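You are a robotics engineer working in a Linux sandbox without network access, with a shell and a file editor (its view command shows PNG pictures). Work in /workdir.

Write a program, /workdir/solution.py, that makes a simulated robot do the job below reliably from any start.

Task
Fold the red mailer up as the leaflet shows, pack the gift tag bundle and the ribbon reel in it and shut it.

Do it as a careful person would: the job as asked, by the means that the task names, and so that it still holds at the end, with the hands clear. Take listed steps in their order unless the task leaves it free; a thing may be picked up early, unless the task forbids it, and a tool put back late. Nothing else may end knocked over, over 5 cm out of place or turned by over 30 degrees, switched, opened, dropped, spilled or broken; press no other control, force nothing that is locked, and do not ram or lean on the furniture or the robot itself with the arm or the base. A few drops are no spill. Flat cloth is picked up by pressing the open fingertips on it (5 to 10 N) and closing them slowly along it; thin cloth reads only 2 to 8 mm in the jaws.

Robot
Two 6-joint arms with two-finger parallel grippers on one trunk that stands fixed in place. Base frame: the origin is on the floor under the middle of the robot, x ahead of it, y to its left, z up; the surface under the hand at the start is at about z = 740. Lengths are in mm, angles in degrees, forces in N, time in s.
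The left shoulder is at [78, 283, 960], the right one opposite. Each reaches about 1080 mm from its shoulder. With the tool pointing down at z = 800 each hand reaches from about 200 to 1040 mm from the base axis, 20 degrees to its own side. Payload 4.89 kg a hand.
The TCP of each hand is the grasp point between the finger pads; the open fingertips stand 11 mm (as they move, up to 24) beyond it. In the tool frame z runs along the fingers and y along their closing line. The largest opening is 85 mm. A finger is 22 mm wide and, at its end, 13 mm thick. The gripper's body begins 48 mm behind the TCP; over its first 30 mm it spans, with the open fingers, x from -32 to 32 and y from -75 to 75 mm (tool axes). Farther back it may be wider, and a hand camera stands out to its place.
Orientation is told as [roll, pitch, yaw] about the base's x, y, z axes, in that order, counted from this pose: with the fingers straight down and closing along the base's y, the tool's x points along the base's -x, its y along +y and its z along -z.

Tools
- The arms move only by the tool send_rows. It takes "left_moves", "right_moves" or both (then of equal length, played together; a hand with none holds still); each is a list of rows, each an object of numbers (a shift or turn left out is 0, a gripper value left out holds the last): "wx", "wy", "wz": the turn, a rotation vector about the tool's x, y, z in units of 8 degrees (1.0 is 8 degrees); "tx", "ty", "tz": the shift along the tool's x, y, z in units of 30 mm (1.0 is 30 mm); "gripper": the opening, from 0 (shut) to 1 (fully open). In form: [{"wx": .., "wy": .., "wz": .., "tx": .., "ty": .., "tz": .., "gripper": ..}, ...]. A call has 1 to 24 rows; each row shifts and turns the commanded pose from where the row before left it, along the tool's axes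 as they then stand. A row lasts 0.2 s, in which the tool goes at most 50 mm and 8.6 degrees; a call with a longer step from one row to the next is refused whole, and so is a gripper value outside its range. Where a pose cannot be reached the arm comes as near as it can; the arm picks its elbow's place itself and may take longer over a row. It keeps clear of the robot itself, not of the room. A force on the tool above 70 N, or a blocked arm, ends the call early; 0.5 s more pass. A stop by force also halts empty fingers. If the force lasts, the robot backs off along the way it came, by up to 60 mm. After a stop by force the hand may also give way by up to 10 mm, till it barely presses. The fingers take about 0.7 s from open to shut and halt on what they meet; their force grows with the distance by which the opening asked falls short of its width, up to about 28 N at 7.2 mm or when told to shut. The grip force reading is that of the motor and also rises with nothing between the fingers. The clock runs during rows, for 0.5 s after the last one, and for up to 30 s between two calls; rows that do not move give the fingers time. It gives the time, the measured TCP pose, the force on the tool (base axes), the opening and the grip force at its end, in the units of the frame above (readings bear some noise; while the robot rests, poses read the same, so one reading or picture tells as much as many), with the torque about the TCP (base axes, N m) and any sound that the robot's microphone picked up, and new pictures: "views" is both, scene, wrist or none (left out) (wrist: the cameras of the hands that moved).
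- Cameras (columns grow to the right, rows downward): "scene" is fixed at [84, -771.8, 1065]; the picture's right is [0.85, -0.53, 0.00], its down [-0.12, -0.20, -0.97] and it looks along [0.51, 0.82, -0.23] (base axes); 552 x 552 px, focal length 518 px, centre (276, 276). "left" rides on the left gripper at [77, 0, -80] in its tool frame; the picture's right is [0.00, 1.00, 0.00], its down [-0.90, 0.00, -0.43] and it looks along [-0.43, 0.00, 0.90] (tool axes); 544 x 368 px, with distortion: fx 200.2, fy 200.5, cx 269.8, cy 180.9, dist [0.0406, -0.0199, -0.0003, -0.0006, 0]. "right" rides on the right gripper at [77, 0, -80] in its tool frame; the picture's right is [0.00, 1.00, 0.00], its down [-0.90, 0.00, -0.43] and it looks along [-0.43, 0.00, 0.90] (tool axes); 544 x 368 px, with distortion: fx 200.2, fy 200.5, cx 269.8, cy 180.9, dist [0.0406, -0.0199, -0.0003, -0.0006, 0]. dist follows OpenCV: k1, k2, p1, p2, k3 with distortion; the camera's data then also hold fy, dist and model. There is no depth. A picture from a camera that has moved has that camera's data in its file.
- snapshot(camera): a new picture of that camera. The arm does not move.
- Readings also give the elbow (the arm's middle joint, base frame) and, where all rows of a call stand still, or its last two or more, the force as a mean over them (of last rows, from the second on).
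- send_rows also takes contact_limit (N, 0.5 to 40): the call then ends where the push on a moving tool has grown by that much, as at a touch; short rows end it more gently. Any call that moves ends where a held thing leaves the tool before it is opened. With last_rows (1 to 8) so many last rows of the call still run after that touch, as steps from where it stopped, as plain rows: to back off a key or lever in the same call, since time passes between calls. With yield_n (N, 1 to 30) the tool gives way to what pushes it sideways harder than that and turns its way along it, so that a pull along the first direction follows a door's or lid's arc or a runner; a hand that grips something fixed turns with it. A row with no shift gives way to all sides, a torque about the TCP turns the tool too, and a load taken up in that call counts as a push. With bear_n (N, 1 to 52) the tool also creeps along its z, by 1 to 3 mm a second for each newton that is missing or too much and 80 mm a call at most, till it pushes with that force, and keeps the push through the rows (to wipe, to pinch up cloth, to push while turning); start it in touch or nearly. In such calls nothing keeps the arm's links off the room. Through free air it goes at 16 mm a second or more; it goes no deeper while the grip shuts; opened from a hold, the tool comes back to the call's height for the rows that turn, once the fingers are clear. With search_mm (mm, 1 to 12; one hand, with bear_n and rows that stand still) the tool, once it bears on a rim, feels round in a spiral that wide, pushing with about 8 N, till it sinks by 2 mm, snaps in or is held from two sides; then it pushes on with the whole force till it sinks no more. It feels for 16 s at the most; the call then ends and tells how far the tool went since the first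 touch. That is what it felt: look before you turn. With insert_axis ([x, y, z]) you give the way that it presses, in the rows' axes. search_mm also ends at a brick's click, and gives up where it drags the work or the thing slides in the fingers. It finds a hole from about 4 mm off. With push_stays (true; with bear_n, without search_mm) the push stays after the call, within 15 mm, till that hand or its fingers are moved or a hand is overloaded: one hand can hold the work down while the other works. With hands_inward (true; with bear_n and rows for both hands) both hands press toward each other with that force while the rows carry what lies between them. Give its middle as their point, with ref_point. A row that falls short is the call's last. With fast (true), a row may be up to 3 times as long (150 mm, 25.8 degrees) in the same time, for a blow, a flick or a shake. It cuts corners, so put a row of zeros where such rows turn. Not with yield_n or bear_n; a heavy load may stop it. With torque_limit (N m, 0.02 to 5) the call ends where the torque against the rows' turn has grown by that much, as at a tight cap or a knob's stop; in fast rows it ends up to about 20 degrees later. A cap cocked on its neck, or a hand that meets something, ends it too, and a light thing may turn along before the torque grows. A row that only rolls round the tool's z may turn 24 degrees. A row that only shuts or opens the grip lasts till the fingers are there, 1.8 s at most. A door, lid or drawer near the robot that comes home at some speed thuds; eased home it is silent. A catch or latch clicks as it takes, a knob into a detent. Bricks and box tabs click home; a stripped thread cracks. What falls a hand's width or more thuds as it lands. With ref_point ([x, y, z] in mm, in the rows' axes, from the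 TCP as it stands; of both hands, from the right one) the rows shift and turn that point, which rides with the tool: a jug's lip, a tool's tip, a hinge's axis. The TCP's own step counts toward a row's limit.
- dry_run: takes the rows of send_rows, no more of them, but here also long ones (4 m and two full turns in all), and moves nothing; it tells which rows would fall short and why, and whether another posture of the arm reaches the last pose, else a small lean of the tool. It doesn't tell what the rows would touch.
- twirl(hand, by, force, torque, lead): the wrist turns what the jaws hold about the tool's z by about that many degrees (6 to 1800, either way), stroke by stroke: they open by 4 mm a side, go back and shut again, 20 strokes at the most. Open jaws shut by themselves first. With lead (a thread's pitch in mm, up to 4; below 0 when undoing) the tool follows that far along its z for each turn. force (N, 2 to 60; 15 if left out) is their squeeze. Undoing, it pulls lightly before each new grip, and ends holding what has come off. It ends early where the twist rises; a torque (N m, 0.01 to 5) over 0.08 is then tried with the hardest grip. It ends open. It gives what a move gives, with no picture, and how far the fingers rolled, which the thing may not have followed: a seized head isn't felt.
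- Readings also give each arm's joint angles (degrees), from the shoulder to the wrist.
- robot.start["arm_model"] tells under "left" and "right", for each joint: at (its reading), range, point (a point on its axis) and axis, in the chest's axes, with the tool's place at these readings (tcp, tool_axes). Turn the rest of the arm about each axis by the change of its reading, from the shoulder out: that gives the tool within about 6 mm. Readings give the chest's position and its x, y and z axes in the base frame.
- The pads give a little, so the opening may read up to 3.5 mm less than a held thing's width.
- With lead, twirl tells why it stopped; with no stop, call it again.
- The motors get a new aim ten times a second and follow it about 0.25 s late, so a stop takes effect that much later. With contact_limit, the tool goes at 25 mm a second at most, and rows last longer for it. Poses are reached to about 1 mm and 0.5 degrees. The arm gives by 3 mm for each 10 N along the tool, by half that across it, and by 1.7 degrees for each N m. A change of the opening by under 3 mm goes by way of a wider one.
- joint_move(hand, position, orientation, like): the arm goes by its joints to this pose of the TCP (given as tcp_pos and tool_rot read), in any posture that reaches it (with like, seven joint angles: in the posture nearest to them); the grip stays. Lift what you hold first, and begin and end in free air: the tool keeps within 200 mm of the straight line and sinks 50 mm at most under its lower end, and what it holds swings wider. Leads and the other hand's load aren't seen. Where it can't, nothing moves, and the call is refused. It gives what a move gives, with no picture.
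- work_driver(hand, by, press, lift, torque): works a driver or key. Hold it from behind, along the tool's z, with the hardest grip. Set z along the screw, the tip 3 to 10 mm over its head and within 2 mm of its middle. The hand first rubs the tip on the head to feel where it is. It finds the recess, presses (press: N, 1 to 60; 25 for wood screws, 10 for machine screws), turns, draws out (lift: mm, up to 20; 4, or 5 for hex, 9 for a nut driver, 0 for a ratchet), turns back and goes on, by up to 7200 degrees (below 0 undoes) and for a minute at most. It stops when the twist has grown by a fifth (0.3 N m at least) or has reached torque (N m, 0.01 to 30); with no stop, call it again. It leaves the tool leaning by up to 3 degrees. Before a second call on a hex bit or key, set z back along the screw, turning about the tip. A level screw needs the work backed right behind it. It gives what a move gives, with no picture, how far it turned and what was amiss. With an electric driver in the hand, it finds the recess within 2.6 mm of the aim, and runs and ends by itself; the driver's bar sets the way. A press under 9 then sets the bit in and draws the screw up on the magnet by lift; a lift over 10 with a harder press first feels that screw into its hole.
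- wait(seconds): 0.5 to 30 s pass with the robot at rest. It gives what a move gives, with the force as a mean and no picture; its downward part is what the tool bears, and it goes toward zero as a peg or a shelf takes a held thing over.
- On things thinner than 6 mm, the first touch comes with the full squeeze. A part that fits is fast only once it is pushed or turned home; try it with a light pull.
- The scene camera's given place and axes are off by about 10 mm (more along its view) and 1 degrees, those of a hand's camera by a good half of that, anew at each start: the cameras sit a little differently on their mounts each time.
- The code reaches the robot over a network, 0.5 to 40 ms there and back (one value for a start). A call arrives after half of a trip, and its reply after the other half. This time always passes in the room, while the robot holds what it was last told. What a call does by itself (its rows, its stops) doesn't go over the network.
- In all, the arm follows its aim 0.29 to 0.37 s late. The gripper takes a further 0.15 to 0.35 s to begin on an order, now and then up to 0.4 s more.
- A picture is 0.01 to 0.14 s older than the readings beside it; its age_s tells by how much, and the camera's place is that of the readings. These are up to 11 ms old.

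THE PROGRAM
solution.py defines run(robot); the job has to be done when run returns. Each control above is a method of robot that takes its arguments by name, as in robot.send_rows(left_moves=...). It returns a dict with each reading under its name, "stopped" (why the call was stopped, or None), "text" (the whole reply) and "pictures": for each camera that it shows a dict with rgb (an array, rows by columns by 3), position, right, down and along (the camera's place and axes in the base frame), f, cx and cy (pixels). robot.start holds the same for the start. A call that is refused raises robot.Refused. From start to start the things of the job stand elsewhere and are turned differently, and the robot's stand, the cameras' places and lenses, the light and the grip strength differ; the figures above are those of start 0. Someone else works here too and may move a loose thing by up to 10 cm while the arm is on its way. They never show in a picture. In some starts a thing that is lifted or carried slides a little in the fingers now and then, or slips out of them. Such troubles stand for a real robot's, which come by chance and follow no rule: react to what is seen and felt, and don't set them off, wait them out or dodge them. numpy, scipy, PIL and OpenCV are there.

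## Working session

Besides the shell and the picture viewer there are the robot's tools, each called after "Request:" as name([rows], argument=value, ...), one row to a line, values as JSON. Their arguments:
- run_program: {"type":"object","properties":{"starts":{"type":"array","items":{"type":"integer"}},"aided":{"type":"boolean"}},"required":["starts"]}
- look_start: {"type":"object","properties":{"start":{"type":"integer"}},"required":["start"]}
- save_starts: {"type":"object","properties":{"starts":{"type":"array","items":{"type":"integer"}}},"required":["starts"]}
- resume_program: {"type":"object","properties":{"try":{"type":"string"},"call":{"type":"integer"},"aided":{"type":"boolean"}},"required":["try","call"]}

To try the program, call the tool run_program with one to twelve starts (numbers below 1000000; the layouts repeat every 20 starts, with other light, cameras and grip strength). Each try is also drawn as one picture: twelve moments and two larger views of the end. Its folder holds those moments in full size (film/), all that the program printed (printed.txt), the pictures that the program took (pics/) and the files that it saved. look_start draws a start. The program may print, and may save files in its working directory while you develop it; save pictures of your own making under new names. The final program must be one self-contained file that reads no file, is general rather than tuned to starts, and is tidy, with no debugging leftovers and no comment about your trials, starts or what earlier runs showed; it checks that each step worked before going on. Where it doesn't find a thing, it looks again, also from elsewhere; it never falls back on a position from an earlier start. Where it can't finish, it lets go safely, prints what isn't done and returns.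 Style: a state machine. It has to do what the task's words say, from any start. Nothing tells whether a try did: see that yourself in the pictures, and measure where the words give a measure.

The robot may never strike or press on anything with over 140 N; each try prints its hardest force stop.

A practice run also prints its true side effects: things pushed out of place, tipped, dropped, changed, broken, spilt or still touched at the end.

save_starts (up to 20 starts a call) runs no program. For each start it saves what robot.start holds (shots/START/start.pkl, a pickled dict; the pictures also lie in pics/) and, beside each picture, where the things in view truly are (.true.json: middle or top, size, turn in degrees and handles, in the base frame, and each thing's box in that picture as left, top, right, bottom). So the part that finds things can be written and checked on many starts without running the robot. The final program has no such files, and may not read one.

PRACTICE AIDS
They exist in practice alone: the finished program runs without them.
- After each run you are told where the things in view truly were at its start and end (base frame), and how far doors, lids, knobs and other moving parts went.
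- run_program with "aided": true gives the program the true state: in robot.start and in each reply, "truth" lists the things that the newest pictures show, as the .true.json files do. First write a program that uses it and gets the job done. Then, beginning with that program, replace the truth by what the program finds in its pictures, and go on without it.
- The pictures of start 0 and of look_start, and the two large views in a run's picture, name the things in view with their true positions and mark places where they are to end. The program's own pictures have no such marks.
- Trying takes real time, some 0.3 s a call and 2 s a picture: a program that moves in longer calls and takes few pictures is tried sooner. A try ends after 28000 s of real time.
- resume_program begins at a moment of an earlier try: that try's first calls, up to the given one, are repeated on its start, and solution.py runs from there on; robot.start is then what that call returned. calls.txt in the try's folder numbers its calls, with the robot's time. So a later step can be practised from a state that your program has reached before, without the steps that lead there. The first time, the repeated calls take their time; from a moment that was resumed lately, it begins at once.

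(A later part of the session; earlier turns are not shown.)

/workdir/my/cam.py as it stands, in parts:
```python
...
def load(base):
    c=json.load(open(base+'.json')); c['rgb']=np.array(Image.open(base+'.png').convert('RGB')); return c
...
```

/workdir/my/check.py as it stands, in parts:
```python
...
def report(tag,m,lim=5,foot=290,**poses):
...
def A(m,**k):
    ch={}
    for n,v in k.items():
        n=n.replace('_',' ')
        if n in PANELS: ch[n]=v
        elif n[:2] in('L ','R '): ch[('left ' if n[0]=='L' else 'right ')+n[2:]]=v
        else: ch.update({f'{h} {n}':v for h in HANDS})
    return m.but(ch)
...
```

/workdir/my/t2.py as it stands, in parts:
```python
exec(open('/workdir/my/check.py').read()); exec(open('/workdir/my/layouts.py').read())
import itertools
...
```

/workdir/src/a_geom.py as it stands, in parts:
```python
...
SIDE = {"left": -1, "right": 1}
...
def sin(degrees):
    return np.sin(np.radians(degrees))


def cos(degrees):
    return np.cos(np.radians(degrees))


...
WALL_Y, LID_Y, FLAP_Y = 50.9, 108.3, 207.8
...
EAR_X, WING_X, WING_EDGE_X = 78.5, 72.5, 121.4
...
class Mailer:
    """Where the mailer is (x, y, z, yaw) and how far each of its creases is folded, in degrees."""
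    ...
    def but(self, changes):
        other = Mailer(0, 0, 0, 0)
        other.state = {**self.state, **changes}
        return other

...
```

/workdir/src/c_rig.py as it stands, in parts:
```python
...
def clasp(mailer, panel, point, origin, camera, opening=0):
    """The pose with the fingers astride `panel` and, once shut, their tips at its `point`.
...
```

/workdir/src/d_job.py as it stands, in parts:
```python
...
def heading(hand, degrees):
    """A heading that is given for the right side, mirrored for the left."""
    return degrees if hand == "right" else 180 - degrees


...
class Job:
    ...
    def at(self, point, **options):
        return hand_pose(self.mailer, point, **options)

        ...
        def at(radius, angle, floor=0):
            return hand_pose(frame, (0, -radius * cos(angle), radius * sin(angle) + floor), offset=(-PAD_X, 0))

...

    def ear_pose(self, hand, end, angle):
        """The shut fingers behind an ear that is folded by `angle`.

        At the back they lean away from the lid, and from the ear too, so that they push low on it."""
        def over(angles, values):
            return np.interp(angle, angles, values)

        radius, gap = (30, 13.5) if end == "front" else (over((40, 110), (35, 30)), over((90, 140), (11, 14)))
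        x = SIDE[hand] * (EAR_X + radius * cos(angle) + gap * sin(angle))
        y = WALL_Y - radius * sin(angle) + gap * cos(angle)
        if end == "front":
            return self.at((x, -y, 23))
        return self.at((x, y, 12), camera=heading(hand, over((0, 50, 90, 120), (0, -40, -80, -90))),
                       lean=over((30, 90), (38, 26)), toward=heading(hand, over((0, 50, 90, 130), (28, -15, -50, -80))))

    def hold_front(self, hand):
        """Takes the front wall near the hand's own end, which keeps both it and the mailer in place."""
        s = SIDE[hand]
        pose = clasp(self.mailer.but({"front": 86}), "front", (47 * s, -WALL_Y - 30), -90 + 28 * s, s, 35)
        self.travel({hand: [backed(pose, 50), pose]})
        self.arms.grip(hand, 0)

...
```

```bash
cd /workdir && cat src/b_vision.py && cat b.py my/dev.py my/check.py my/mod.py && cat L
```

```text
# ------------------------------------------------------------------------------------------------ seeing
MAX_SLANT = 1.65  # squared tangent of the widest angle at which the lens model is trusted


class View:
    """A hand camera's picture. `mount` (3 shifts in mm, 3 turns in degrees) corrects the camera's given pose."""

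    def __init__(self, hand, picture, mount):
        self.hand, self.picture = hand, picture
        self.rgb = np.asarray(picture["rgb"], np.float32)
        self.remount(mount)

    def remount(self, mount):
        u, _, vt = np.linalg.svd(np.array([self.picture[key] for key in ("right", "down", "along")], float).T)
        self.position = vec(*self.picture["position"]) + u @ vt @ mount[:3]
        self.axes = u @ vt @ cv2.Rodrigues(np.radians(mount[3:]))[0]

    def project(self, points):
        """Pixels of base-frame points, and whether each is in the picture."""
        c = self.picture
        local = (np.asarray(points, float) - self.position) @ self.axes
        depth = np.maximum(local[..., 2], 1)
        x, y = local[..., 0] / depth, local[..., 1] / depth
        slant = x * x + y * y
        k1, k2, p1, p2, k3 = c.get("dist", np.zeros(5))
        r2 = np.minimum(slant, 2.2)
        radial = 1 + r2 * (k1 + r2 * (k2 + r2 * k3))
        u = c["f"] * (x * radial + 2 * p1 * x * y + p2 * (r2 + 2 * x * x)) + c["cx"]
        v = c.get("fy", c["f"]) * (y * radial + p1 * (r2 + 2 * y * y) + 2 * p2 * x * y) + c["cy"]
        rows, columns = self.rgb.shape[:2]
        seen = (slant < MAX_SLANT) & (u > 1) & (u < columns - 2) & (v > 1) & (v < rows - 2)
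        return np.stack([u, v], -1), seen

    def colours(self, pixels):
        return np.stack([map_coordinates(self.rgb[..., i], [pixels[..., 1], pixels[..., 0]], order=1, mode="nearest")
                         for i in range(3)], -1)

    def colours_at(self, points):
        pixels, seen = self.project(points)
        return self.colours(pixels), seen


def redness(rgb):
    return (rgb[..., 0] - rgb[..., 1]) / (rgb[..., 0] + rgb[..., 1] + 20)


def is_red(rgb):
    return (redness(rgb) > 0.33) & (rgb[..., 2] < 1.25 * rgb[..., 1] + 12)


def is_mat(rgb):
    r, g, b = np.moveaxis(rgb, -1, 0)
    return (g > 55) & (g > 1.07 * b) & (g > 0.99 * r) & (g < 1.5 * r)


class Ground:
    """A grid over the table plane, on which pictures from several places are laid together."""
    CELL = 3.0
    CORNER = vec(150, -750)

    def __init__(self, z):
        xs, ys = self.CORNER[0] + np.arange(350) * self.CELL, self.CORNER[1] + np.arange(500) * self.CELL
        self.points = np.stack([*np.meshgrid(xs, ys, indexing="ij"), np.full((len(xs), len(ys)), z)], -1)

    def pixels(self, points):
        """Base-frame points as OpenCV points of the grid."""
        return np.round((np.asarray(points)[..., :2] - self.CORNER) / self.CELL).astype(np.int32)[..., ::-1].copy()


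def find_blank(views, z):
    """The flat blank's rough pose: where its shape best covers the red that is seen on the table plane."""
    ground = Ground(z)
    red = other = 0
    for view in views:
        rgb, seen = view.colours_at(ground.points)
        red, other = red + (seen & is_red(rgb)), other + (seen & ~is_red(rgb) & (rgb.max(-1) > 90))
    evidence = ((red - other) / np.maximum(red + other, 1)).astype(np.float32)
    half, best = 100, (0.55, None)
    for yaw in range(-180, 180, 4):
        shape = np.zeros((2 * half + 1,) * 2, np.uint8)
        for outline in Mailer(0, 0, 0, yaw).outlines().values():
            cv2.fillPoly(shape, [np.round(outline[:, 1::-1] / ground.CELL + half).astype(np.int32)], 1)
        border = cv2.dilate(shape, np.ones((11, 11), np.uint8)) - shape
        core = shape - cv2.erode(shape, np.ones((11, 11), np.uint8))
        kernel = (shape / shape.sum() + core / core.sum() - border / border.sum()).astype(np.float32) / 3
        score = cv2.filter2D(evidence, -1, kernel, borderType=cv2.BORDER_CONSTANT)
        cell = np.unravel_index(score.argmax(), score.shape)
        if score[cell] > best[0]:
            best = (score[cell], Mailer(*ground.points[cell], yaw))
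    return best[1]


def edge_table():
    """Points along the panels' outlines in the flat blank: panel name, point and outward normal of each."""
    names, points, normals = [], [], []
    for name, (_, _, _, outline) in PANELS.items():
        corners = np.array([(x, y, CARD / 2) for x, y in outline])
        sense = np.sign(cv2.contourArea(corners[:, :2].astype(np.float32), oriented=True))
        for a, b in zip(corners, np.roll(corners, -1, 0)):
            length = np.linalg.norm(b - a)
            count = int(length / 4)
            for along in (np.arange(count) + 0.5) / max(count, 1):
                point = a + (b - a) * along
                if not (abs(point[0]) > EDGE_X - 1 and abs(point[1]) < 12):
                    names.append(name)
                    points.append(point)
                    normals.append(sense * np.cross(b - a, (0, 0, 1)) / length)
    return np.array(names), np.array(points), np.array(normals)


EDGE_PANELS, EDGE_POINTS, EDGE_NORMALS = edge_table()
EDGES_OF = {name: np.flatnonzero(EDGE_PANELS == name) for name in PANELS}


def edges(mailer):
    """The outline points in the base frame, with their outward normals and their panels' normals."""
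    points, outward, faces = np.empty((3, *EDGE_POINTS.shape))
    for name, (R, t) in mailer.frames().items():
        own = EDGES_OF[name]
        points[own], outward[own], faces[own] = EDGE_POINTS[own] @ R.T + t, EDGE_NORMALS[own] @ R.T, R[:, 2]
    return points, outward, faces


def silhouette(view, mailer):
    mask = np.zeros(view.rgb.shape[:2], np.uint8)
    for outline in mailer.outlines().values():
        dense = np.concatenate([np.linspace(a, b, 6) for a, b in zip(outline, np.roll(outline, -1, 0))])
        cv2.fillPoly(mask, [np.round(np.clip(view.project(dense)[0], -2000, 2000) * 8).astype(np.int32)], 1, shift=3)
    return mask


Match = namedtuple("Match", "index lift pixel normal")


def match_edges(view, mailer, reach):
    """Pairs points of the mailer's silhouette with the red border seen within `reach` pixels of each."""
    points, outward, faces = edges(mailer)
    lift = np.sign(((view.position - points) * faces).sum(1))[:, None] * CARD / 2
    points = points + lift * faces
    pixel, seen = view.project(points)
    tangent = view.project(points + np.cross(faces, outward))[0] - pixel
    normal = tangent[:, ::-1] * (1, -1) / (np.linalg.norm(tangent, axis=1)[:, None] + 1e-9)
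    normal *= np.sign(((view.project(points + outward)[0] - pixel) * normal).sum(1))[:, None]
    mask = silhouette(view, mailer)

    def covered(offset):
        return map_coordinates(mask, (pixel + offset * normal).T[::-1], order=0, mode="nearest") > 0

    index = np.flatnonzero(seen & covered(-3) & ~covered(2) & ~covered(4))
    steps = np.arange(-reach - 3, reach + 3.1, 0.5)
    rgb = view.colours(pixel[index, None] + steps[:, None] * normal[index, None])
    red, each = rgb[..., 0] - rgb[..., 1], np.arange(len(index))
    drop = (red[:, 4:-8] - red[:, 8:-4]) * (is_red(rgb[:, :-12]) & (redness(rgb[:, 12:]) < 0.1))
    at = (drop * (1 - 0.4 * np.abs(steps[6:-6]) / reach)).argmax(1) + 6
    inside, outside = red[each, at - 6], red[each, at + 6]
    share = sum(red[each, at + k] - outside for k in range(-5, 6)) / np.maximum(inside - outside, 1)
    found = pixel[index] + (steps[at] + (share - 5.5) / 2)[:, None] * normal[index]
    good = (drop[each, at - 6] > 15) & (rgb[each, at + 6, 1] > 1.25 * rgb[each, at - 6, 1] + 8)
    return Match(index[good], lift[index[good]], found[good], normal[index[good]])


def fit_mailer(views, mailer, spread, mounts=None, reaches=(14, 10, 7, 5, 4, 3, 3)):
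    """Fits the values named in `spread` (name -> how far it may be off) to the pictures, and `mounts` if given.

    Returns the fitted mailer and the number of edge points that agree with it."""
    keys, hands = list(spread), list(mounts or ())
    start = np.concatenate([[mailer[key] for key in keys], *(mounts[hand] for hand in hands)])
    prior = 1 / np.concatenate([list(spread.values()), [6, 6, 6, 0.7, 0.7, 0.7] * len(hands)])

    def apply(values):
        for hand, mount in zip(hands, values[len(keys):].reshape(-1, 6)):
            mounts[hand] = mount.copy()
        for view in views if hands else ():
            view.remount(mounts[view.hand])
        return mailer.but(dict(zip(keys, values)))

    def errors(values):
        points, _, faces = edges(apply(values))
        return np.concatenate([((view.project(points[m.index] + m.lift * faces[m.index])[0] - m.pixel) * m.normal).sum(1)
                               for view, m in zip(views, matches)])

    values = start.copy()
    for reach in reaches:
        matches = [match_edges(view, apply(values), reach) for view in views]
        error = errors(values)
        slope = np.stack([(errors(values + 0.01 * unit) - error) / 0.01 for unit in np.eye(len(values))], 1)
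        step = np.zeros(len(values))
        for _ in range(8):
            weight = 1 / (1 + ((error + slope @ step) / (reach / 4)) ** 2)
            step = -np.linalg.solve(slope.T @ (slope * weight[:, None]) + np.diag(prior ** 2),
                                    slope.T @ (error * weight) + prior ** 2 * (values - start))
        values = values + step
    agreeing = int((np.abs(errors(values)) < 1.2).sum())
    return apply(values), agreeing
#!/usr/bin/env python3
"""b.py final | b.py [truth] [stop=S] [from=RUN:STATE[:k]] [begin=S] [extra=file]"""
import sys,glob,pickle,base64
src=''.join(open(f).read() for f in sorted(glob.glob('/workdir/src/[a-z]_*.py')))
a=dict((x.split('=',1)+[True])[:2] for x in sys.argv[1:])
if 'final' not in a:
    saved=''
    if 'from' in a:
        r,st,*k=a['from'].split(':'); d=glob.glob(f'/workdir/runs/{r}*')[0]
        S=[s for s in pickle.load(open(d+'/states.pkl','rb')) if pickle.loads(s)['state']==st.replace('_',' ') or pickle.loads(s)['state']==st][int(k[0]) if k else 0]
        saved=base64.b64encode(S).decode(); print('resume',d.split('/')[-1],'call',pickle.loads(S)['n'])
    if 'extra' in a: src+='\n'+open(a['extra']).read()
    src+=f"\nTRUTH={'truth' in a}\nSTOP={a.get('stop')!r}\nBEGIN={a.get('begin')!r}\nSAVED={saved!r}\n"+open('/workdir/my/dev.py').read()
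compile(src,'s','exec'); open('/workdir/solution.py','w').write(src)


# ================================================================= dev harness
import base64, pickle, sys, time as _time
np.set_printoptions(precision=1, suppress=True, linewidth=220)


def _ab(n):
    return ''.join(w[0] for w in n.split()).upper() if ' ' in n else n


_NAMES = {'front wall': 'front', 'back wall': 'back', 'lid': 'lid', 'tuck flap': 'flap'}
for _h in HANDS:
    _NAMES.update({f'{_h} front ear': f'{_h} front ear', f'{_h} back ear': f'{_h} back ear', f'{_h} outer wall': f'{_h} outer',
                   f'{_h} wall top': f'{_h} top', f'{_h} inner wall': f'{_h} inner', f'{_h} lid wing': f'{_h} wing'})


class Proxy:
    def __init__(s, robot, n=0):
        s.r, s.start, s.Refused, s.n = robot, robot.start, robot.Refused, n
        s.T, s.ang, s.shown, s.m, s.job, s.fresh = {}, {}, {}, None, None, set()
        s.take(robot.start)

    def take(s, rd):
        s.fresh = set()
        for t in rd.get('truth') or []:
            n = t['name'].replace('red mailer ', '')
            s.T[n] = t
            s.fresh.add(n)
            if n in _NAMES: s.ang[_NAMES[n]] = t['now']
        if 'red mailer' in s.T:
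            t = s.T['red mailer']
            x, y, yaw = *t['centre'][:2], t['yaw']
            A, B = [(0, 0)], [t['centre'][:2]]
            for n, p in (('front wall', (0, -WALL_Y)), ('back wall', (0, WALL_Y)), ('left outer wall', (-SIDE_X, 0)), ('right outer wall', (SIDE_X, 0))):
                if n in s.fresh: A.append(p); B.append(s.T[n]['pivot'][:2])
            R = turn('z', yaw)[:2, :2]
            x, y = (np.array(B) - np.array(A) @ R.T).mean(0)
            f = Mailer(x, y, TABLE_Z, yaw)
            for part, key, y0, z0 in (('lid', 'back', WALL_Y, .8), ('left back ear', 'back', WALL_Y, .8), ('right back ear', 'back', WALL_Y, .8), ('left front ear', 'front', -WALL_Y, .8), ('right front ear', 'front', -WALL_Y, .8)):
                if part in s.fresh and key + ' wall' not in s.fresh:
                    ax = vec(*s.T[part]['axis']) @ f.axes
                    q = f.to_local(s.T[part]['pivot'])
                    if part == 'lid': s.ang[key] = np.degrees(np.arctan2(q[2] - z0, q[1] - y0))
                    else:
                        ax = ax * (1 if 'left' in part else -1)
                        s.ang[key] = np.degrees(np.arctan2(ax[2] * np.sign(y0), ax[1]))
                    s.fresh.add(key + ' wall')
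            s.m = f.but(s.ang)

    def news(s):
        o = ''
        for k, v in s.ang.items():
            if abs(v - s.shown.get(k, 0)) > 1.5: o += f' {_ab(k)}={v:.0f}'; s.shown[k] = v
        for n, k in (('red mailer', 'M'), ('gift tag bundle', 'BUN'), ('ribbon reel', 'REEL')):
            if n in s.T:
                t = s.T[n]; v = np.array([*t['centre'], t['yaw'], t['tilt']])
                if np.abs(v - s.shown.get(k, 0)).max() > 1.1: o += f" {k}{v.astype(int).tolist()}"; s.shown[k] = v
        return o

    def __getattr__(s, name):
        def call(**k):
            rd = getattr(s.r, name)(**k)
            if name == 'dry_run': return rd
            s.n += 1; s.take(rd)
            f = sys._getframe(1); who = []
            while f and len(who) < 9:
                if f.f_code.co_name not in ('move', 'go', 'call', '<listcomp>', '<dictcomp>', 'run', 'picture', 'step', '<module>', '<lambda>'): who.append(f.f_code.co_name)
                if f.f_code.co_name in ('run', 'step'): break
                f = f.f_back
            m = s.m or (s.job and s.job.mailer) or bench(0, 0)
            o = f"#{s.n} {rd.get('time', 0):.0f}s {'<'.join(who[:2])}"
            for h in HANDS:
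                if name == 'wait' or f'{h}_moves' in k:
                    ax = Rotation.from_euler('xyz', rd[f'{h}_tool_rot'], degrees=True).as_matrix() @ DOWN
                    tip = m.to_local(tip_of(Pose(vec(*rd[f'{h}_tcp_pos']), ax, rd[f'{h}_opening'])))
                    F = vec(*rd.get(f'{h}_mean force', rd[f'{h}_force'])) @ m.axes
                    o += f" {h[0].upper()}({tip[0]:.0f},{tip[1]:.0f},{tip[2]:.1f})o{rd[f'{h}_opening']:.0f}"
                    if np.linalg.norm(F) > 1.3: o += f" F({F[0]:.1f},{F[1]:.1f},{F[2]:.1f})"
            if rd.get('stopped'): o += ' STOP' + ('' if 'changed by as much' in rd['stopped'] else ':' + rd['stopped'][:110])
            for l in rd['text'].split('\n'):
                if any(w in l for w in ('sound', 'short', 'heard', 'click')) and 'stopped' not in l: o += ' [' + l[:140] + ']'
            news = s.news()
            if name != 'snapshot' or news: print(o + news)
            return rd
        return call


def diff(job):
    m, t = job.mailer, job.arms.robot.m
    if t is None: return f"est {m.origin} {m['yaw']:.1f} " + ' '.join(f'{_ab(k)}={m[k]:.0f}' for k in list(PANELS)[1:] if abs(m[k]) > 3)
    d = t.to_local(m.origin)
    return f"err({d[0]:.1f},{d[1]:.1f},{wrap(m['yaw'] - t['yaw']):.1f}) " + ' '.join(
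        f'{_ab(k)}:{m[k]:.0f}/{t[k]:.0f}' for k in list(PANELS)[1:] if abs(m[k] - t[k]) > 4)


_locate = Job.locate


def locate(self, *a, **k):
    p = self.arms.robot
    before = self.mailer
    t0 = _time.process_time()
    try:
        r = _locate(self, *a, **k)
    except Trouble as e:
        if not TRUTH: raise
        print('   locate failed', e); r = None
    print(f'   locate #{p.n} {r} {_time.process_time() - t0:.1f}s', diff(self))
    LOG.append(dict(n=p.n, before=before.state, after=self.mailer.state, truth=p.m and p.m.state, fresh=set(p.fresh), mounts=dict(self.mounts), kw=k,
                    views=[(v.hand, {a: b for a, b in v.picture.items()}) for v in a[0]]))
    if TRUTH and p.m: self.mailer = p.m.but({k: self.mailer[k] for n, k in _NAMES.items() if n not in p.fresh})
    return r


Job.locate = locate
LOG = []


def run(robot):
    saved = pickle.loads(base64.b64decode(SAVED)) if SAVED else None
    p = Proxy(robot, saved['n'] if saved else 0)
    job = p.job = Job(p)
    state = FIRST
    if saved:
        job.__dict__.update(saved['job']); job.mailer = job.mailer and Mailer(0, 0, 0, 0).but(job.mailer)
        job.arms.aim = {h: Pose(*v) for h, v in saved['aim'].items()}
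        job.arms.pressing = {h for h in HANDS if job.arms.force(h)[2] > 8}
        p.ang = {**saved['ang'], **p.ang}; p.T = {**saved['T'], **p.T}; p.take(robot.start); p.news(); state = saved['state']
    state = BEGIN or state
    states = []
    try:
        while state:
            d = {k: v for k, v in job.__dict__.items() if k != 'arms'}
            d['mailer'] = d['mailer'] and d['mailer'].state
            states.append(pickle.dumps(dict(n=p.n, state=state, job=d, aim={h: tuple(v) for h, v in job.arms.aim.items()}, ang=dict(p.ang), T=dict(p.T))))
            print(f'== {state} at call {p.n}')
            if state == STOP: break
            state = job.step(state)
    finally:
        pickle.dump(states, open('states.pkl', 'wb'))
        pickle.dump(LOG, open('log.pkl', 'wb'))
        if p.m: print('TRUE', ' '.join(f'{_ab(k)}={v:.0f}' for k, v in p.ang.items() if abs(v) > 1))
exec(open('/workdir/my/mod.py').read())
import pickle
AM=pickle.load(open('/workdir/shots/17/start.pkl','rb'))['arm_model']
J=[0,1,3,4,5,6]
def fk(h,q):
    m=AM[h]; R,t=np.eye(3),np.zeros(3); out=[]
    for k,j in enumerate(J):
        p=np.array(m['point'][j])+[0,0,960]; F=turn(m['axis'][j],q[k]-m['at'][j]+1e-12)
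        R,t=R@F,t+R@(p-F@p); out.append((R,t))
    return R@(np.array(m['tcp'])+[0,0,960])+t,R@np.array(m['tool_axes']),out
def ik(h,pose,q=None):
    q=np.array([AM[h]['at'][j] for j in J]) if q is None else q.copy()
    for i in range(60):
        p,R,fr=fk(h,q); e=np.r_[pose.position-p,Rotation.from_matrix(pose.axes@R.T).as_rotvec()*300]
        if np.linalg.norm(e)<.2: break
        Jm=np.zeros((6,6))
        for k,j in enumerate(J):
            a=fr[k][0]@np.array(AM[h]['axis'][j]); o=fr[k][0]@(np.array(AM[h]['point'][j])+[0,0,960])+fr[k][1]
            Jm[:,k]=np.r_[np.cross(a,p-o),a*300]
        d=np.degrees(Jm.T@np.linalg.solve(Jm@Jm.T+100*np.eye(6),e)); q+=d*min(1,12/np.abs(d).max())
    return q,np.linalg.norm(e)
def margin(h,q): 
    r=np.array([AM[h]['range'][j] for j in J]); return np.minimum(q-r[:,0],r[:,1]-q).min()
def capsules(h,q):
    fr=fk(h,q)[2]; P=np.array(AM[h]['point'])+[0,0,960]; s=1 if h=='left' else -1; Y=vec(0,s,0)
    C=[('upper',1,P[1],P[3]-131*Y,56),('elbow',1,P[3]-170*Y,P[3],56),('fore',2,P[3],P[4],45),('w1',3,P[4]+15*Y,P[5]+30*Y,42),('w2',4,P[5]-vec(18,0,0),P[5]+vec(60,0,0),42),('w3',4,P[6]+vec(0,0,118),P[6]+vec(0,0,20),42)]
    return [(n,fr[k][0]@a+fr[k][1],fr[k][0]@b+fr[k][1],r) for n,k,a,b,r in C]
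def boxes(o):
    h=o/2; tz=tip_length(o); B=[]
    for s in(1,-1):
        B+=[('pad',(-11,11),(s*h,s*(h+6.5)),(tz-37.5,tz)),('back',(-7.5,7.5),(s*(h+6.5),s*(h+12.5)),(tz-39,tz-5.5)),
            ('lobe',(-13.5,13.5),(s*(h+5),s*(h+30)),(tz-55,tz-39)),('knuckle',(-19.5,19.5),(s*(h*.8+3),s*(h+18)),(tz-62,tz-42)),
            ('link',(-13.5,13.5),(s*58,s*75),(-93,-30))]
    B+=[('palm',(-20,20),(-40,40),(-60,-44)),('body',(-32,32),(-60,60),(-90,-55)),('cyl',(-38,38),(-38,38),(-150,-85)),('box',(-50,-30),(-20,20),(-115,-70)),('cam',(65,98),(-18,18),(-112,-73))]
    return [(n,np.array([sorted(x),sorted(y),sorted(z)])) for n,x,y,z in B]
def box_pts(b,d=6):
    g=[np.linspace(a,c,max(2,int((c-a)/d)+1)) for a,c in b]; return np.stack(np.meshgrid(*g),-1).reshape(-1,3)
def box_dist(P,b):
    q=np.abs(P-b.mean(1))-(b[:,1]-b[:,0])/2
    return np.linalg.norm(np.maximum(q,0),axis=-1)+np.minimum(q.max(-1),0)
PP={}
for n,(_,_,_,o) in PANELS.items():
    o=np.array(o,np.float32); lo,hi=o.min(0),o.max(0)
    G=[(x,y) for x in np.arange(lo[0],hi[0],2.5) for y in np.arange(lo[1],hi[1],2.5) if cv2.pointPolygonTest(o,(float(x),float(y)),False)>0]
    G+=[tuple(p) for a,b in zip(o,np.roll(o,-1,0)) for p in np.linspace(a,b,int(np.linalg.norm(b-a)/1.5)+2)]
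    PP[n]=np.c_[np.array(G),np.full(len(G),.8)]
def ab(n): return n if ' ' not in n else n[0].upper()+n[n.index(' '):].replace(' ','_')
def near(pose,m,lim=6):
    out={}; B=boxes(pose.opening)
    for n,(R,t) in m.frames().items():
        P=(PP[n]@R.T+t-pose.position)@pose.axes
        if np.linalg.norm(P,axis=1).min()>175: continue
        for k,b in B:
            d=box_dist(P,b).min()-.8
            if d<lim: out[k+':'+ab(n)]=min(d,out.get(k+':'+ab(n),99))
    for k,b in B:
        d=(box_pts(b,1e3)@pose.axes.T+pose.position)[:,2].min()-m['z']
        if d<lim: out[k+':table']=min(d,out.get(k+':table',99))
    return out
def cloud(h,pose,q):
    P=[np.c_[box_pts(b,12)@pose.axes.T+pose.position,np.zeros(len(box_pts(b,12)))] for k,b in boxes(pose.opening)]; N=sum([[k]*len(p) for (k,b),p in zip(boxes(pose.opening),P)],[])
    for n,a,b,r in capsules(h,q): P.append(np.c_[np.linspace(a,b,10),np.full(10,r)]); N+=[n]*10
    return np.vstack(P),N
from scipy.spatial.distance import cdist
def arm_gap(c1,c2):
    D=cdist(c1[0][:,:3],c2[0][:,:3])-c1[0][:,3:]-c2[0][:,3]; i,j=np.unravel_index(D.argmin(),D.shape); return D[i,j],c1[1][i]+'/'+c2[1][j]
def leaf_gap(c,foot):
    P=c[0]; dx=P[:,0]-foot; dz=P[:,2]-740; t=np.clip(dx*.589+dz*.808,0,328); d=np.hypot(dx-t*.589,dz-t*.808)*np.where((dx*.808-dz*.589>0)&(t<328),-1,1)-P[:,3]; return d.min(),c[1][d.argmin()]
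Q={}
def report(tag,m,lim=5,foot=290,**poses):
    o=f'{tag}:'; C={}
    for h,p in poses.items():
        q,e=ik(h,p,Q.get(h)); Q[h]=q; C[h]=cloud(h,p,q); n=near(p,m,lim)
        o+=f' [{h[0].upper()} '+' '.join(f'{k}={v:.0f}' for k,v in sorted(n.items(),key=lambda a:a[1])[:6])
        if e>1 or margin(h,q)<12 or min(abs(q[4]),180-abs(q[4]))<25: o+=f' IK e{e:.0f} q{np.round(q).astype(int).tolist()}'
        g=leaf_gap(C[h],m['x']+foot); low=(C[h][0][:,2]-C[h][0][:,3])[-60:].min()-740
        if g[0]<30: o+=f' leaf:{g[1]}={g[0]:.0f}'
        if low<70: o+=f' armlow={low:.0f}'
        o+=']'
    if len(C)==2:
        g=arm_gap(*C.values())
        if g[0]<45: o+=f' ARMS {g[1]}={g[0]:.0f}'
    print(o)
def draw(m,poses,dirs=((-90,0),(0,0),(-90,90)),s=1.3,c=(0,20,70),size=520):
    ims=[]
    for az,el in dirs:
        n=m.axes@vec(cos(az)*cos(el),sin(az)*cos(el),sin(el)); r=m.axes@vec(-sin(az),cos(az),0); u=np.cross(n,r); o=m.to_world(c); F=[]
        for k,P in m.outlines().items(): F.append((P,(225,90,80)))
        for h,p in poses.items():
            for k,b in boxes(p.opening):
                P=box_pts(b,1e3)@p.axes.T+p.position
                for f in((0,1,3,2),(4,5,7,6),(0,1,5,4),(2,3,7,6),(0,2,6,4),(1,3,7,5)): F.append((P[list(f)],(120,140,200) if h=='left' else (120,190,140)))
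        im=np.full((size,size,3),255,np.uint8)
        for P,col in sorted(F,key=lambda f:(f[0]@n).mean()):
            q=np.round(np.c_[(P-o)@r,-(P-o)@u]*s+size/2).astype(np.int32); ov=im.copy(); cv2.fillPoly(ov,[q],col); im=cv2.addWeighted(ov,.55,im,.45,0); cv2.polylines(im,[q],True,(0,0,0),1)
        ims.append(im)
    return ims
def A(m,**k):
    ch={}
    for n,v in k.items():
        n=n.replace('_',' ')
        if n in PANELS: ch[n]=v
        elif n[:2] in('L ','R '): ch[('left ' if n[0]=='L' else 'right ')+n[2:]]=v
        else: ch.update({f'{h} {n}':v for h in HANDS})
    return m.but(ch)
def pushed(pose,m,name,start,stop=180):
    "least angle >= start of the panel at which it is clear of the hand"
    B=boxes(pose.opening)
    for a in np.arange(start,stop,1.):
        R,t=m.but({name:a}).frames()[name]; P=(PP[name]@R.T+t-pose.position)@pose.axes
        d=[(box_dist(P,b).min(),k,box_dist(P,b).argmin()) for k,b in B]
        if min(d)[0]>.6: return a,min(d)[1],m.to_local(PP[name][min(d)[2]]@R.T+t).round()
    return stop,'',None
import glob,os,sys,json
import numpy as np
from PIL import Image
np.set_printoptions(precision=2,suppress=True,linewidth=200)
exec(compile(''.join(open(f).read() for f in sorted(glob.glob('/workdir/src/[a-d]_*.py'))),'src','exec'))
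def pic(base):
    base=base[:-4] if base.endswith('.png') else base
    c=json.load(open(base+'.json')); c['rgb']=np.array(Image.open(base+'.png').convert('RGB')); return c
def view(f,mounts=None):
    h='left' if 'left' in os.path.basename(f) else 'right'
    return View(h,pic(f),np.array(mounts[h]) if mounts else np.zeros(6))
def overlay(v,m,s=2):
    im=cv2.resize(v.rgb.astype(np.uint8),None,fx=s,fy=s,interpolation=cv2.INTER_CUBIC)
    p,ok=v.project(edges(m)[0])
    for q in p[ok]: cv2.circle(im,tuple(np.round((q+.5)*s-.5).astype(int).tolist()),1,(0,255,255),-1)
    return im
def save(ims,cols=2,f='/workdir/my/a.png'):
    ims=list(ims); H=max(i.shape[0] for i in ims); W=max(i.shape[1] for i in ims)
    ims=[np.pad(i,((0,H-i.shape[0]),(0,W-i.shape[1]),(0,0))) for i in ims]
    while len(ims)%cols: ims.append(ims[0]*0)
    Image.fromarray(np.vstack([np.hstack(ims[i:i+cols]) for i in range(0,len(ims),cols)])).save(f)
#!/bin/bash
# L [run prefix] [from-state]: print the log
d=$(ls -d runs/${1}* | tail -1); if [ -n "$2" ]; then sed -n "/== $2/,\$p" $d/printed.txt; else cat $d/printed.txt; fi | cut -c1-230
```

```bash
cd /workdir && ./L 024 | head -60; echo ------; ./L 021 fold_ears | head -70; ls runs/024*/ runs/024*/pics | head -50
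```

```text
== x at call 84
#85 243s x R(107,-64,23.1)o0 RFE=8 RW=71
[-0.01, -0.05, 0.04] [-0.77, -0.43, 0.0]
#86 245s x R(109,-62,23.0)o0 F(-1.1,-1.9,-0.2) RFE=14
[0.02, 0.01, 0.01] [-1.93, 1.05, -0.19]
#87 246s x R(109,-62,22.9)o0 F(-2.4,-5.2,0.8) M[520, 2, 741, -88, 0]
[-0.01, -0.05, 0.14] [-5.23, 2.17, 0.77]
#88 248s x R(109,-63,22.9)o0 F(-3.3,-5.9,0.8) RFE=12 M[522, 5, 741, -85, 0]
[0.0, -0.07, 0.22] [-6.13, 2.74, 0.76]
#89 250s x R(109,-62,22.9)o0 F(-2.3,-6.7,0.8) RFE=10 front=88 M[523, 7, 741, -83, 0]
[0.0, -0.05, 0.16] [-6.93, 1.51, 0.8]
#90 251s x R(108,-63,22.8)o0 F(-0.1,-7.0,1.2) RFE=8 M[524, 10, 741, -81, 0]
[0.04, -0.09, 0.2] [-6.97, -1.0, 1.19]
#91 253s x R(107,-63,22.8)o0 F(2.8,-7.2,0.5) RFE=6 front=90 M[525, 13, 741, -79, 0]
[0.02, -0.08, 0.15] [-6.54, -4.14, 0.47]
TRUE RBE=91 RFE=6 RW=71 front=90 back=80 lid=1
------
== fold_ears at call 80
#81 176s travel<fold_ears L(-158,3,8.8)o60
#82 178s press<fold_ears L(-158,4,3.7)o62 F(-0.0,-2.0,15.7)
#83 182s travel<fold_ear R(111,84,11.7)o0
#84 187s fold_ear<fold_ears R(72,23,18.3)o0 RBE=127 back=77
#85 188s fold_ear<fold_ears R(60,30,18.8)o0 RBE=150 back=74
#86 195s wait<fold_ear L(-158,3,3.7)o62 F(2.0,-1.9,19.1) R(60,30,19.0)o0
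#87 198s fold_ear<fold_ears R(114,1,70.1)o0 RBE=88
#88 202s travel<fold_ear R(110,-81,21.5)o0
#89 206s fold_ear<fold_ears R(54,-50,21.3)o0 front=123 M[529, 3, 741, -87, 0]
#90 212s wait<fold_ear L(-156,0,3.7)o62 F(-1.0,-0.7,19.7) R(54,-50,21.3)o0 F(-0.4,-1.1,0.8)
#91 214s fold_ear<fold_ears R(102,-53,82.1)o0 front=86
#92 216s ease_off<travel L(-156,-1,8.0)o60 STOP:stopped in row 4 (left hand): the held thing left the tool; the commanded pose is now the measured one
#93 217s ease_off<travel L(-155,1,15.6)o60
#94 221s travel<inspect L(-123,-1,242.8)o85 R(128,-13,242.6)o85
   locate #96 640 0.5s err(-0.9,0.0,0.2) RFE:89/1
#97 226s travel<fold_ears R(160,0,8.2)o60
#98 228s press<fold_ears R(159,1,3.9)o62 F(0.1,-2.5,15.7)
#99 232s travel<fold_ear L(-110,85,11.0)o0
#100 237s fold_ear<fold_ears L(-76,22,20.0)o0 LBE=120 back=77
#101 238s fold_ear<fold_ears L(-57,31,20.2)o0 LBE=153 back=74
#102 245s wait<fold_ear L(-57,31,20.3)o0 R(160,0,4.0)o62 F(-2.3,-2.2,18.9)
#103 247s fold_ear<fold_ears L(-110,-1,71.7)o0 LBE=90
#104 252s travel<fold_ear L(-106,-83,24.0)o0
#105 256s fold_ear<fold_ears L(-56,-53,21.6)o0 F(-0.6,-1.3,0.9) front=116 M[549, -1, 741, -93, 0]
#106 262s wait<fold_ear L(-56,-53,21.6)o0 R(156,-2,3.6)o62 F(1.4,-0.4,19.3)
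#107 264s fold_ear<fold_ears L(-102,-58,80.9)o0 LFE=2 front=86
#108 265s ease_off<travel R(157,-3,4.9)o60 STOP:stopped in row 3 (right hand): the held thing left the tool; the commanded pose is now the measured one
#109 267s ease_off<travel R(156,-1,14.3)o60
#110 271s travel<inspect L(-128,-16,240.6)o85 R(121,-4,243.1)o85
   locate #112 726 0.6s err(-0.7,0.1,0.2) LFE:79/2
== roll_side at call 112
TRUE LI=1 LBE=90 LFE=2 RBE=88 RFE=-1 RW=22 front=86 back=74
runs/024_start17/:
calls.txt
film
film.png
log.pkl
pics
printed.txt
solution.py
states.pkl

runs/024_start17/pics:
125_scene.json
125_scene.png
126_right.json
126_right.png
127_right.json
127_right.png
128_right.json
128_right.png
129_right.json
129_right.png
130_right.json
130_right.png
131_right.json
131_right.png
132_right.json
132_right.png
```

```bash
cd /workdir && python3 - <<'E'
import json,glob
f=sorted(glob.glob('shots/17/pics/*.true.json'))
for t in json.load(open(f[-1])) if isinstance(json.load(open(f[-1])),list) else json.load(open(f[-1]))['things']:
    print({k:v for k,v in t.items() if k!='box'})
E
```

```text
{'name': 'red mailer', 'centre': [630.0, -1.0, 741.0], 'size': [161.0, 102.0, 2.0], 'yaw': -81.0, 'tilt': 0, 'foot_top_z': [740.0, 742.0]}
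{'name': 'gift tag bundle', 'centre': [768.0, 221.0, 748.0], 'size': [80.0, 44.0, 16.0], 'yaw': 45.0, 'tilt': 0, 'foot_top_z': [740.0, 756.0]}
{'name': 'red mailer inside', 'top': [634.0, 0.0, 742.0], 'size': [122.0, 76.0], 'yaw': -81.0}
{'name': 'ribbon reel', 'centre': [583.0, -248.0, 749.0], 'size': [52.0, 52.0, 18.0], 'yaw': 157.0, 'tilt': 0, 'foot_top_z': [740.0, 758.0]}
{'name': 'red mailer left inner wall', 'centre': [604.0, 167.0, 741.0], 'handles': [[601.0, 188.0, 741.0]], 'moves': 'turns', 'axis': [0.99, 0.15, 0.0], 'pivot': [608.0, 140.0, 741.0], 'now': -0.0, 'shut_open': [90.0, 0.0]}
{'name': 'red mailer right inner wall', 'centre': [655.0, -170.0, 741.0], 'handles': [[658.0, -190.0, 741.0]], 'moves': 'turns', 'axis': [-0.99, -0.15, 0.0], 'pivot': [651.0, -142.0, 741.0], 'now': -0.0, 'shut_open': [90.0, 0.0]}
{'name': 'red mailer left wall top', 'centre': [608.0, 138.0, 741.0], 'moves': 'turns', 'axis': [0.99, 0.15, 0.0], 'pivot': [609.0, 135.0, 741.0], 'now': -0.0, 'shut_open': [90.0, 0.0]}
{'name': 'red mailer right wall top', 'centre': [651.0, -140.0, 741.0], 'moves': 'turns', 'axis': [-0.99, -0.15, 0.0], 'pivot': [650.0, -137.0, 741.0], 'now': -0.0, 'shut_open': [90.0, 0.0]}
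{'name': 'red mailer left outer wall', 'centre': [613.0, 107.0, 741.0], 'moves': 'turns', 'axis': [0.99, 0.15, 0.0], 'pivot': [617.0, 79.0, 741.0], 'now': -0.0, 'shut_open': [90.0, 0.0]}
{'name': 'red mailer right outer wall', 'centre': [646.0, -109.0, 741.0], 'moves': 'turns', 'axis': [-0.99, -0.15, 0.0], 'pivot': [642.0, -81.0, 741.0], 'now': -0.0, 'shut_open': [90.0, 0.0]}
{'name': 'red mailer left back ear', 'centre': [691.0, 110.0, 741.0], 'handles': [[685.0, 126.0, 741.0]], 'moves': 'turns', 'axis': [0.99, 0.15, 0.0], 'pivot': [697.0, 89.0, 741.0], 'now': 0.0, 'shut_open': [90.0, 0.0]}
{'name': 'red mailer left front ear', 'centre': [537.0, 87.0, 741.0], 'handles': [[539.0, 104.0, 741.0]], 'moves': 'turns', 'axis': [0.99, 0.15, 0.0], 'pivot': [539.0, 64.0, 741.0], 'now': -0.0, 'shut_open': [90.0, 0.0]}
{'name': 'red mailer right back ear', 'centre': [722.0, -89.0, 741.0], 'handles': [[720.0, -106.0, 741.0]], 'moves': 'turns', 'axis': [-0.99, -0.15, 0.0], 'pivot': [720.0, -67.0, 741.0], 'now': 0.0, 'shut_open': [90.0, 0.0]}
{'name': 'red mailer right front ear', 'centre': [568.0, -112.0, 741.0], 'handles': [[574.0, -128.0, 741.0]], 'moves': 'turns', 'axis': [-0.99, -0.15, 0.0], 'pivot': [562.0, -91.0, 741.0], 'now': -0.0, 'shut_open': [90.0, 0.0]}
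{'name': 'red mailer left lid wing', 'centre': [773.0, 115.0, 741.0], 'handles': [[780.0, 137.0, 741.0]], 'moves': 'turns', 'axis': [0.99, 0.15, 0.0], 'pivot': [774.0, 94.0, 741.0], 'now': 0.0, 'shut_open': [90.0, 0.0]}
{'name': 'red mailer right lid wing', 'centre': [801.0, -70.0, 741.0], 'handles': [[814.0, -88.0, 741.0]], 'moves': 'turns', 'axis': [-0.99, -0.15, 0.0], 'pivot': [796.0, -49.0, 741.0], 'now': 0.0, 'shut_open': [90.0, 0.0]}
```

```bash
cd /workdir && sed -i "s/(s\*(h+5),s\*(h+30)),(tz-55,tz-39))/(s*(h+5),s*(h+30)),(tz-55,tz-34))/" my/check.py && python3 - <<'E'
import re
s=open('src/d_job.py').read()
a=s.index("    def ear_pose"); b=s.index("    def hold_front")
s=s[:a]+'''    def ear_pose(self, hand, end, angle):
        """The shut fingers behind an ear that is folded by `angle`. At the back they lean away from the lid."""
        def over(angles, values):
            return np.interp(angle, angles, values)

        radius, gap = 30 if end == "front" else over((40, 100), (33, 28)), 13.5
        x = SIDE[hand] * (EAR_X + radius * cos(angle) + gap * sin(angle))
        y = WALL_Y - radius * sin(angle) + gap * cos(angle)
        if end == "front":
            return self.at((x, -y, 29), camera=heading(hand, 0))
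        way = heading(hand, -min(angle, 90))
        return self.at((x, y, over((20, 60), (12, 19))), camera=way, lean=over((40, 100), (42, 20)), toward=way)

'''+s[b:]
open('src/d_job.py','w').write(s)
E
cat > my/t3.py <<'E'
exec(open('/workdir/my/check.py').read())
j=Job.__new__(Job); m=j.mailer=A(Mailer(511,0,740,-90),front=86,back=86,R_wing=24)
s=-1
hold=clasp(m.but({"front": 86}), "front", (47 * s, -WALL_Y - 30), -90 + 28 * s, s, 0)
for a in (0,20,40,60,80,100,130,160): report(f'b{a}',A(m,R_back_ear=a),12,right=j.ear_pose('right','back',a),left=hold) if a in(0,160) else report(f'b{a}',A(m,R_back_ear=a),12,right=j.ear_pose('right','back',a))
m=A(m,R_back_ear=90)
for a in (0,40,90,130,160): report(f'f{a}',A(m,R_front_ear=a),8,right=j.ear_pose('right','front',a),left=hold)
E
python3 my/t3.py
```

```text
b0: [R back:R_back_ear=-2 lobe:R_back_ear=3 pad:R_back_ear=3 pad:table=5 pad:R_outer=6 back:R_outer=9] [L pad:front=-1 knuckle:L_front_ear=3 knuckle:front=4 pad:L_front_ear=4 lobe:front=4 lobe:L_front_ear=5]
b20: [R back:R_back_ear=-2 lobe:R_back_ear=3 pad:R_outer=3 pad:R_back_ear=4 pad:table=5 back:R_outer=9]
b40: [R back:R_back_ear=-2 link:R_front_ear=3 pad:R_back_ear=4 lobe:R_back_ear=5 pad:R_outer=7 pad:table=8]
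b60: [R back:R_back_ear=-1 pad:R_back_ear=5 lobe:R_back_ear=6 link:front=8 body:R_front_ear=10 pad:R_outer=11]
b80: [R back:R_back_ear=-0 lobe:R_back_ear=5 pad:R_back_ear=6 box:R_wing=10]
b100: [R back:R_back_ear=-0 lobe:R_back_ear=3 pad:R_back_ear=5 box:R_wing=7 knuckle:R_back_ear=11]
b130: [R back:R_back_ear=1 pad:R_back_ear=2 lobe:R_back_ear=8]
b160: [R pad:R_back_ear=2 back:R_back_ear=5 body:R_wing=6] [L pad:front=-1 knuckle:L_front_ear=3 knuckle:front=4 pad:L_front_ear=4 lobe:front=4 lobe:L_front_ear=5] ARMS link/box=36
f0: [R back:R_front_ear=-3 pad:R_front_ear=2 lobe:R_front_ear=7] [L pad:front=-1 knuckle:L_front_ear=3 knuckle:front=4 pad:L_front_ear=4 lobe:front=4 lobe:L_front_ear=5]
f40: [R back:R_front_ear=-3 pad:R_front_ear=-2 link:R_wing=4 lobe:R_front_ear=7] [L pad:front=-1 knuckle:L_front_ear=3 knuckle:front=4 pad:L_front_ear=4 lobe:front=4 lobe:L_front_ear=5]
f90: [R link:R_wing=-9 body:R_wing=-1 pad:R_front_ear=2 back:R_front_ear=5 lobe:front=6 link:lid=6] [L pad:front=-1 knuckle:L_front_ear=3 knuckle:front=4 pad:L_front_ear=4 lobe:front=4 lobe:L_front_ear=5]
f130: [R link:R_wing=-3 link:lid=0 back:R_front_ear=1 pad:R_front_ear=2 body:R_wing=4 lobe:R_front_ear=6] [L pad:front=-1 knuckle:L_front_ear=3 knuckle:front=4 pad:L_front_ear=4 lobe:front=4 lobe:L_front_ear=5]
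f160: [R back:R_front_ear=1 lobe:front=4 pad:R_front_ear=5 lobe:R_front_ear=6] [L pad:front=-1 knuckle:L_front_ear=3 knuckle:front=4 pad:L_front_ear=4 lobe:front=4 lobe:L_front_ear=5]
```

```bash
cd /workdir && sed -i "s/('link',(-13.5,13.5),(s\*58,s\*75),(-93,-30))/('link',(-13.5,13.5),(s*45,s*(65+o*.12)),(-93,-48+o*.2))/" my/check.py && python3 - <<'E'
s=open('src/d_job.py').read()
s=s.replace("return self.at((x, -y, 29), camera=heading(hand, 0))","return self.at((x, -y, 31), lean=15, toward=-90)")
s=s.replace("lean=over((40, 100), (42, 20))","lean=over((40, 100), (42, 26))")
open('src/d_job.py','w').write(s)
E
python3 my/t3.py | sed 's/\[L.*\]//' ; ./b.py truth from=023:fold_ears stop=roll_side
```

```text
b0: [R back:R_back_ear=-2 lobe:R_back_ear=3 pad:R_back_ear=3 pad:table=5 pad:R_outer=6 back:R_outer=9] 
b20: [R back:R_back_ear=-2 lobe:R_back_ear=3 pad:R_outer=3 pad:R_back_ear=4 pad:table=5 back:R_outer=9]
b40: [R back:R_back_ear=-2 pad:R_back_ear=4 lobe:R_back_ear=5 pad:R_outer=7 pad:table=8]
b60: [R back:R_back_ear=-1 pad:R_back_ear=5 lobe:R_back_ear=6 body:R_front_ear=8 pad:R_outer=11 link:front=12]
b80: [R back:R_back_ear=-0 lobe:R_back_ear=5 pad:R_back_ear=6 body:front=11 pad:R_outer=12]
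b100: [R back:R_back_ear=0 pad:R_back_ear=5 lobe:R_back_ear=5]
b130: [R back:R_back_ear=2 pad:R_back_ear=2 lobe:R_back_ear=10]
b160: [R pad:R_back_ear=3 back:R_back_ear=6]  ARMS link/box=44
f0: [R pad:R_front_ear=-0 back:R_front_ear=4] 
f40: [R back:R_front_ear=-1 pad:R_front_ear=-1 lobe:front=4 lobe:R_front_ear=6] 
f90: [R back:R_front_ear=0 lobe:R_front_ear=3 pad:R_front_ear=6] 
f130: [R back:R_front_ear=-2 pad:R_front_ear=-1 lobe:R_front_ear=4] 
f160: [R pad:R_front_ear=-1 back:R_front_ear=0 lobe:R_front_ear=4 lobe:front=5 pad:front=7]  ARMS link/box=37
resume 023_start17 call 84
```

Request:
resume_program(try="023_start17", call=84, aided=true)

```text
start 17: the program ran to its end; ended at 307 s after 32 calls; force stops 0; side effects: none; picture: runs/025_start17/film.png
truly, at the start (base frame, mm): red mailer middle [630.0, -1.0, 741.0], turned -81.0 degrees; gift tag bundle middle [768.0, 221.0, 748.0], turned 45.0 degrees; red mailer inside top [634.0, 0.0, 742.0], turned -81.0 degrees; ribbon reel middle [583.0, -248.0, 749.0], turned 157.0 degrees; red mailer left inner wall middle [604.0, 167.0, 741.0], turned to -0.0 degrees (shut 90.0, open 0.0); red mailer right inner wall middle [655.0, -170.0, 741.0], turned to -0.0 degrees (shut 90.0, open 0.0); red mailer left wall top middle [608.0, 138.0, 741.0], turned to -0.0 degrees (shut 90.0, open 0.0); red mailer right wall top middle [651.0, -140.0, 741.0], turned to -0.0 degrees (shut 90.0, open 0.0); red mailer left outer wall middle [613.0, 107.0, 741.0], turned to -0.0 degrees (shut 90.0, open 0.0); red mailer right outer wall middle [646.0, -109.0, 741.0], turned to -0.0 degrees (shut 90.0, open 0.0); red mailer left back ear middle [691.0, 110.0, 741.0], turned to 0.0 degrees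 (shut 90.0, open 0.0); red mailer left front ear middle [537.0, 87.0, 741.0], turned to -0.0 degrees (shut 90.0, open 0.0); red mailer right back ear middle [722.0, -89.0, 741.0], turned to 0.0 degrees (shut 90.0, open 0.0); red mailer right front ear middle [568.0, -112.0, 741.0], turned to -0.0 degrees (shut 90.0, open 0.0); red mailer left lid wing middle [773.0, 115.0, 741.0], turned to 0.0 degrees (shut 90.0, open 0.0); red mailer right lid wing middle [801.0, -70.0, 741.0], turned to 0.0 degrees (shut 90.0, open 0.0)
truly, at the end (base frame, mm): red mailer middle [516.0, 0.0, 741.0], turned -90.0 degrees; gift tag bundle middle [506.0, 330.0, 748.0], turned 0.0 degrees; red mailer inside top [520.0, 0.0, 742.0], turned -90.0 degrees; ribbon reel middle [507.0, -310.0, 749.0], turned 157.0 degrees; red mailer right lid wing middle [583.0, -92.0, 848.0], turned to 21.7 degrees (shut 90.0, open 0.0); red mailer left lid wing middle [591.0, 94.0, 846.0], turned to 0.8 degrees (shut 90.0, open 0.0); red mailer tuck flap middle [607.0, 0.0, 919.0], turned to 0.3 degrees (shut 90.0, open 0.0); red mailer lid middle [591.0, 0.0, 845.0], turned to 0.9 degrees (shut 90.0, open 0.0); red mailer left back ear middle [552.0, 80.0, 772.0], turned to 88.1 degrees (shut 90.0, open 0.0); red mailer right back ear middle [552.0, -78.0, 772.0], turned to 90.2 degrees (shut 90.0, open 0.0); red mailer left front ear middle [485.0, 77.0, 769.0], turned to 95.8 degrees (shut 90.0, open 0.0); red mailer right front ear middle [485.0, -75.0, 769.0], turned to 97.1 degrees (shut 90.0, open 0.0); red mailer left wall top middle [516.0, 141.0, 741.0], turned to -0.3 degrees (shut 90.0, open 0.0); red mailer left outer wall middle [516.0, 110.0, 741.0], turned to 0.1 degrees (shut 90.0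, open 0.0); red mailer right wall top middle [516.0, -140.0, 741.0], turned to 0.0 degrees (shut 90.0, open 0.0); red mailer right outer wall middle [516.0, -109.0, 741.0], turned to 0.0 degrees (shut 90.0, open 0.0)
truly, parts that move: red mailer left inner wall turns from 90 (shut) to 0 (open) degrees: -0 at the start, -0 to 0.8 on the way, 0.3 at the end; red mailer right inner wall turns from 90 (shut) to 0 (open) degrees: -0 at the start, -0 to -0 on the way, -0 at the end; red mailer left wall top turns from 90 (shut) to 0 (open) degrees: -0 at the start, -0.7 to -0 on the way, -0.3 at the end; red mailer right wall top turns from 90 (shut) to 0 (open) degrees: -0 at the start, -0.1 to 0.1 on the way, 0 at the end; red mailer left outer wall turns from 90 (shut) to 0 (open) degrees: -0 at the start, -0 to 0.2 on the way, 0.1 at the end; red mailer right outer wall turns from 90 (shut) to 0 (open) degrees: -0 at the start, -0 to -0 on the way, 0 at the end; red mailer left back ear turns from 90 (shut) to 0 (open) degrees: 0 at the start, -13.6 to 150.3 on the way, 88.1 at the end; red mailer left front ear turns from 90 (shut) to 0 (open) degrees: -0 at the start, -11.7 to 162.4 on the way, 95.8 at the end
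== fold_ears at call 84
#85 215s travel<hold_front L(-50,-53,33.3)o35
#86 216s grip<hold_front L(-49,-53,32.2)o2 front=86
#87 220s travel<fold_ear R(111,86,14.2)o0
#88 226s fold_ear<fold_ears R(77,21,17.4)o0 F(0.2,1.3,-0.1) RBE=119 back=81
#89 227s fold_ear<fold_ears R(58,29,17.2)o0 RBE=152 back=78
#90 233s wait<fold_ear L(-49,-54,32.3)o2 R(58,30,17.0)o0
#91 236s fold_ear<fold_ears R(113,-3,66.4)o0 RBE=90
#92 240s travel<fold_ear R(111,-80,28.9)o0
#93 244s fold_ear<fold_ears R(52,-28,31.3)o0 RFE=165
#94 250s wait<fold_ear L(-49,-53,32.3)o2 R(53,-28,31.2)o0
#95 252s fold_ear<fold_ears R(100,-44,88.9)o0 RFE=97
#96 254s grip<let_go L(-50,-53,33.4)o35
#97 255s let_go<fold_ears L(-73,-55,77.0)o35
#98 258s travel<inspect L(-125,11,242.9)o85 R(124,12,243.0)o85
   locate #100 589 0.7s err(-1.1,0.1,-0.0) 
#101 263s travel<hold_front R(46,-53,32.6)o35
#102 265s grip<hold_front R(46,-54,31.5)o2
#103 269s travel<fold_ear L(-108,86,14.0)o0
#104 274s fold_ear<fold_ears L(-79,20,17.2)o0 LBE=113
#105 276s fold_ear<fold_ears L(-59,28,16.0)o0 LBE=150
#106 282s wait<fold_ear L(-59,29,16.1)o0 R(46,-54,31.5)o2
#107 285s fold_ear<fold_ears L(-115,-5,64.8)o0 LBE=88
#108 288s travel<fold_ear L(-111,-83,28.7)o0
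#109 293s fold_ear<fold_ears L(-54,-26,30.3)o0 F(-0.1,1.1,0.9) LFE=162
#110 299s wait<fold_ear L(-54,-26,30.3)o0 R(46,-53,31.5)o2
#111 301s fold_ear<fold_ears L(-102,-42,88.1)o0 LFE=96
#112 303s grip<let_go R(46,-53,32.6)o35
#113 304s let_go<fold_ears R(69,-57,77.0)o35
#114 307s travel<inspect L(-126,11,242.2)o85 R(126,11,242.8)o85
   locate #116 623 0.7s err(-1.2,0.0,-0.0) LFE:91/96
== roll_side at call 116
TRUE LBE=88 LFE=96 RBE=90 RFE=97 RW=22 front=86 back=77
```

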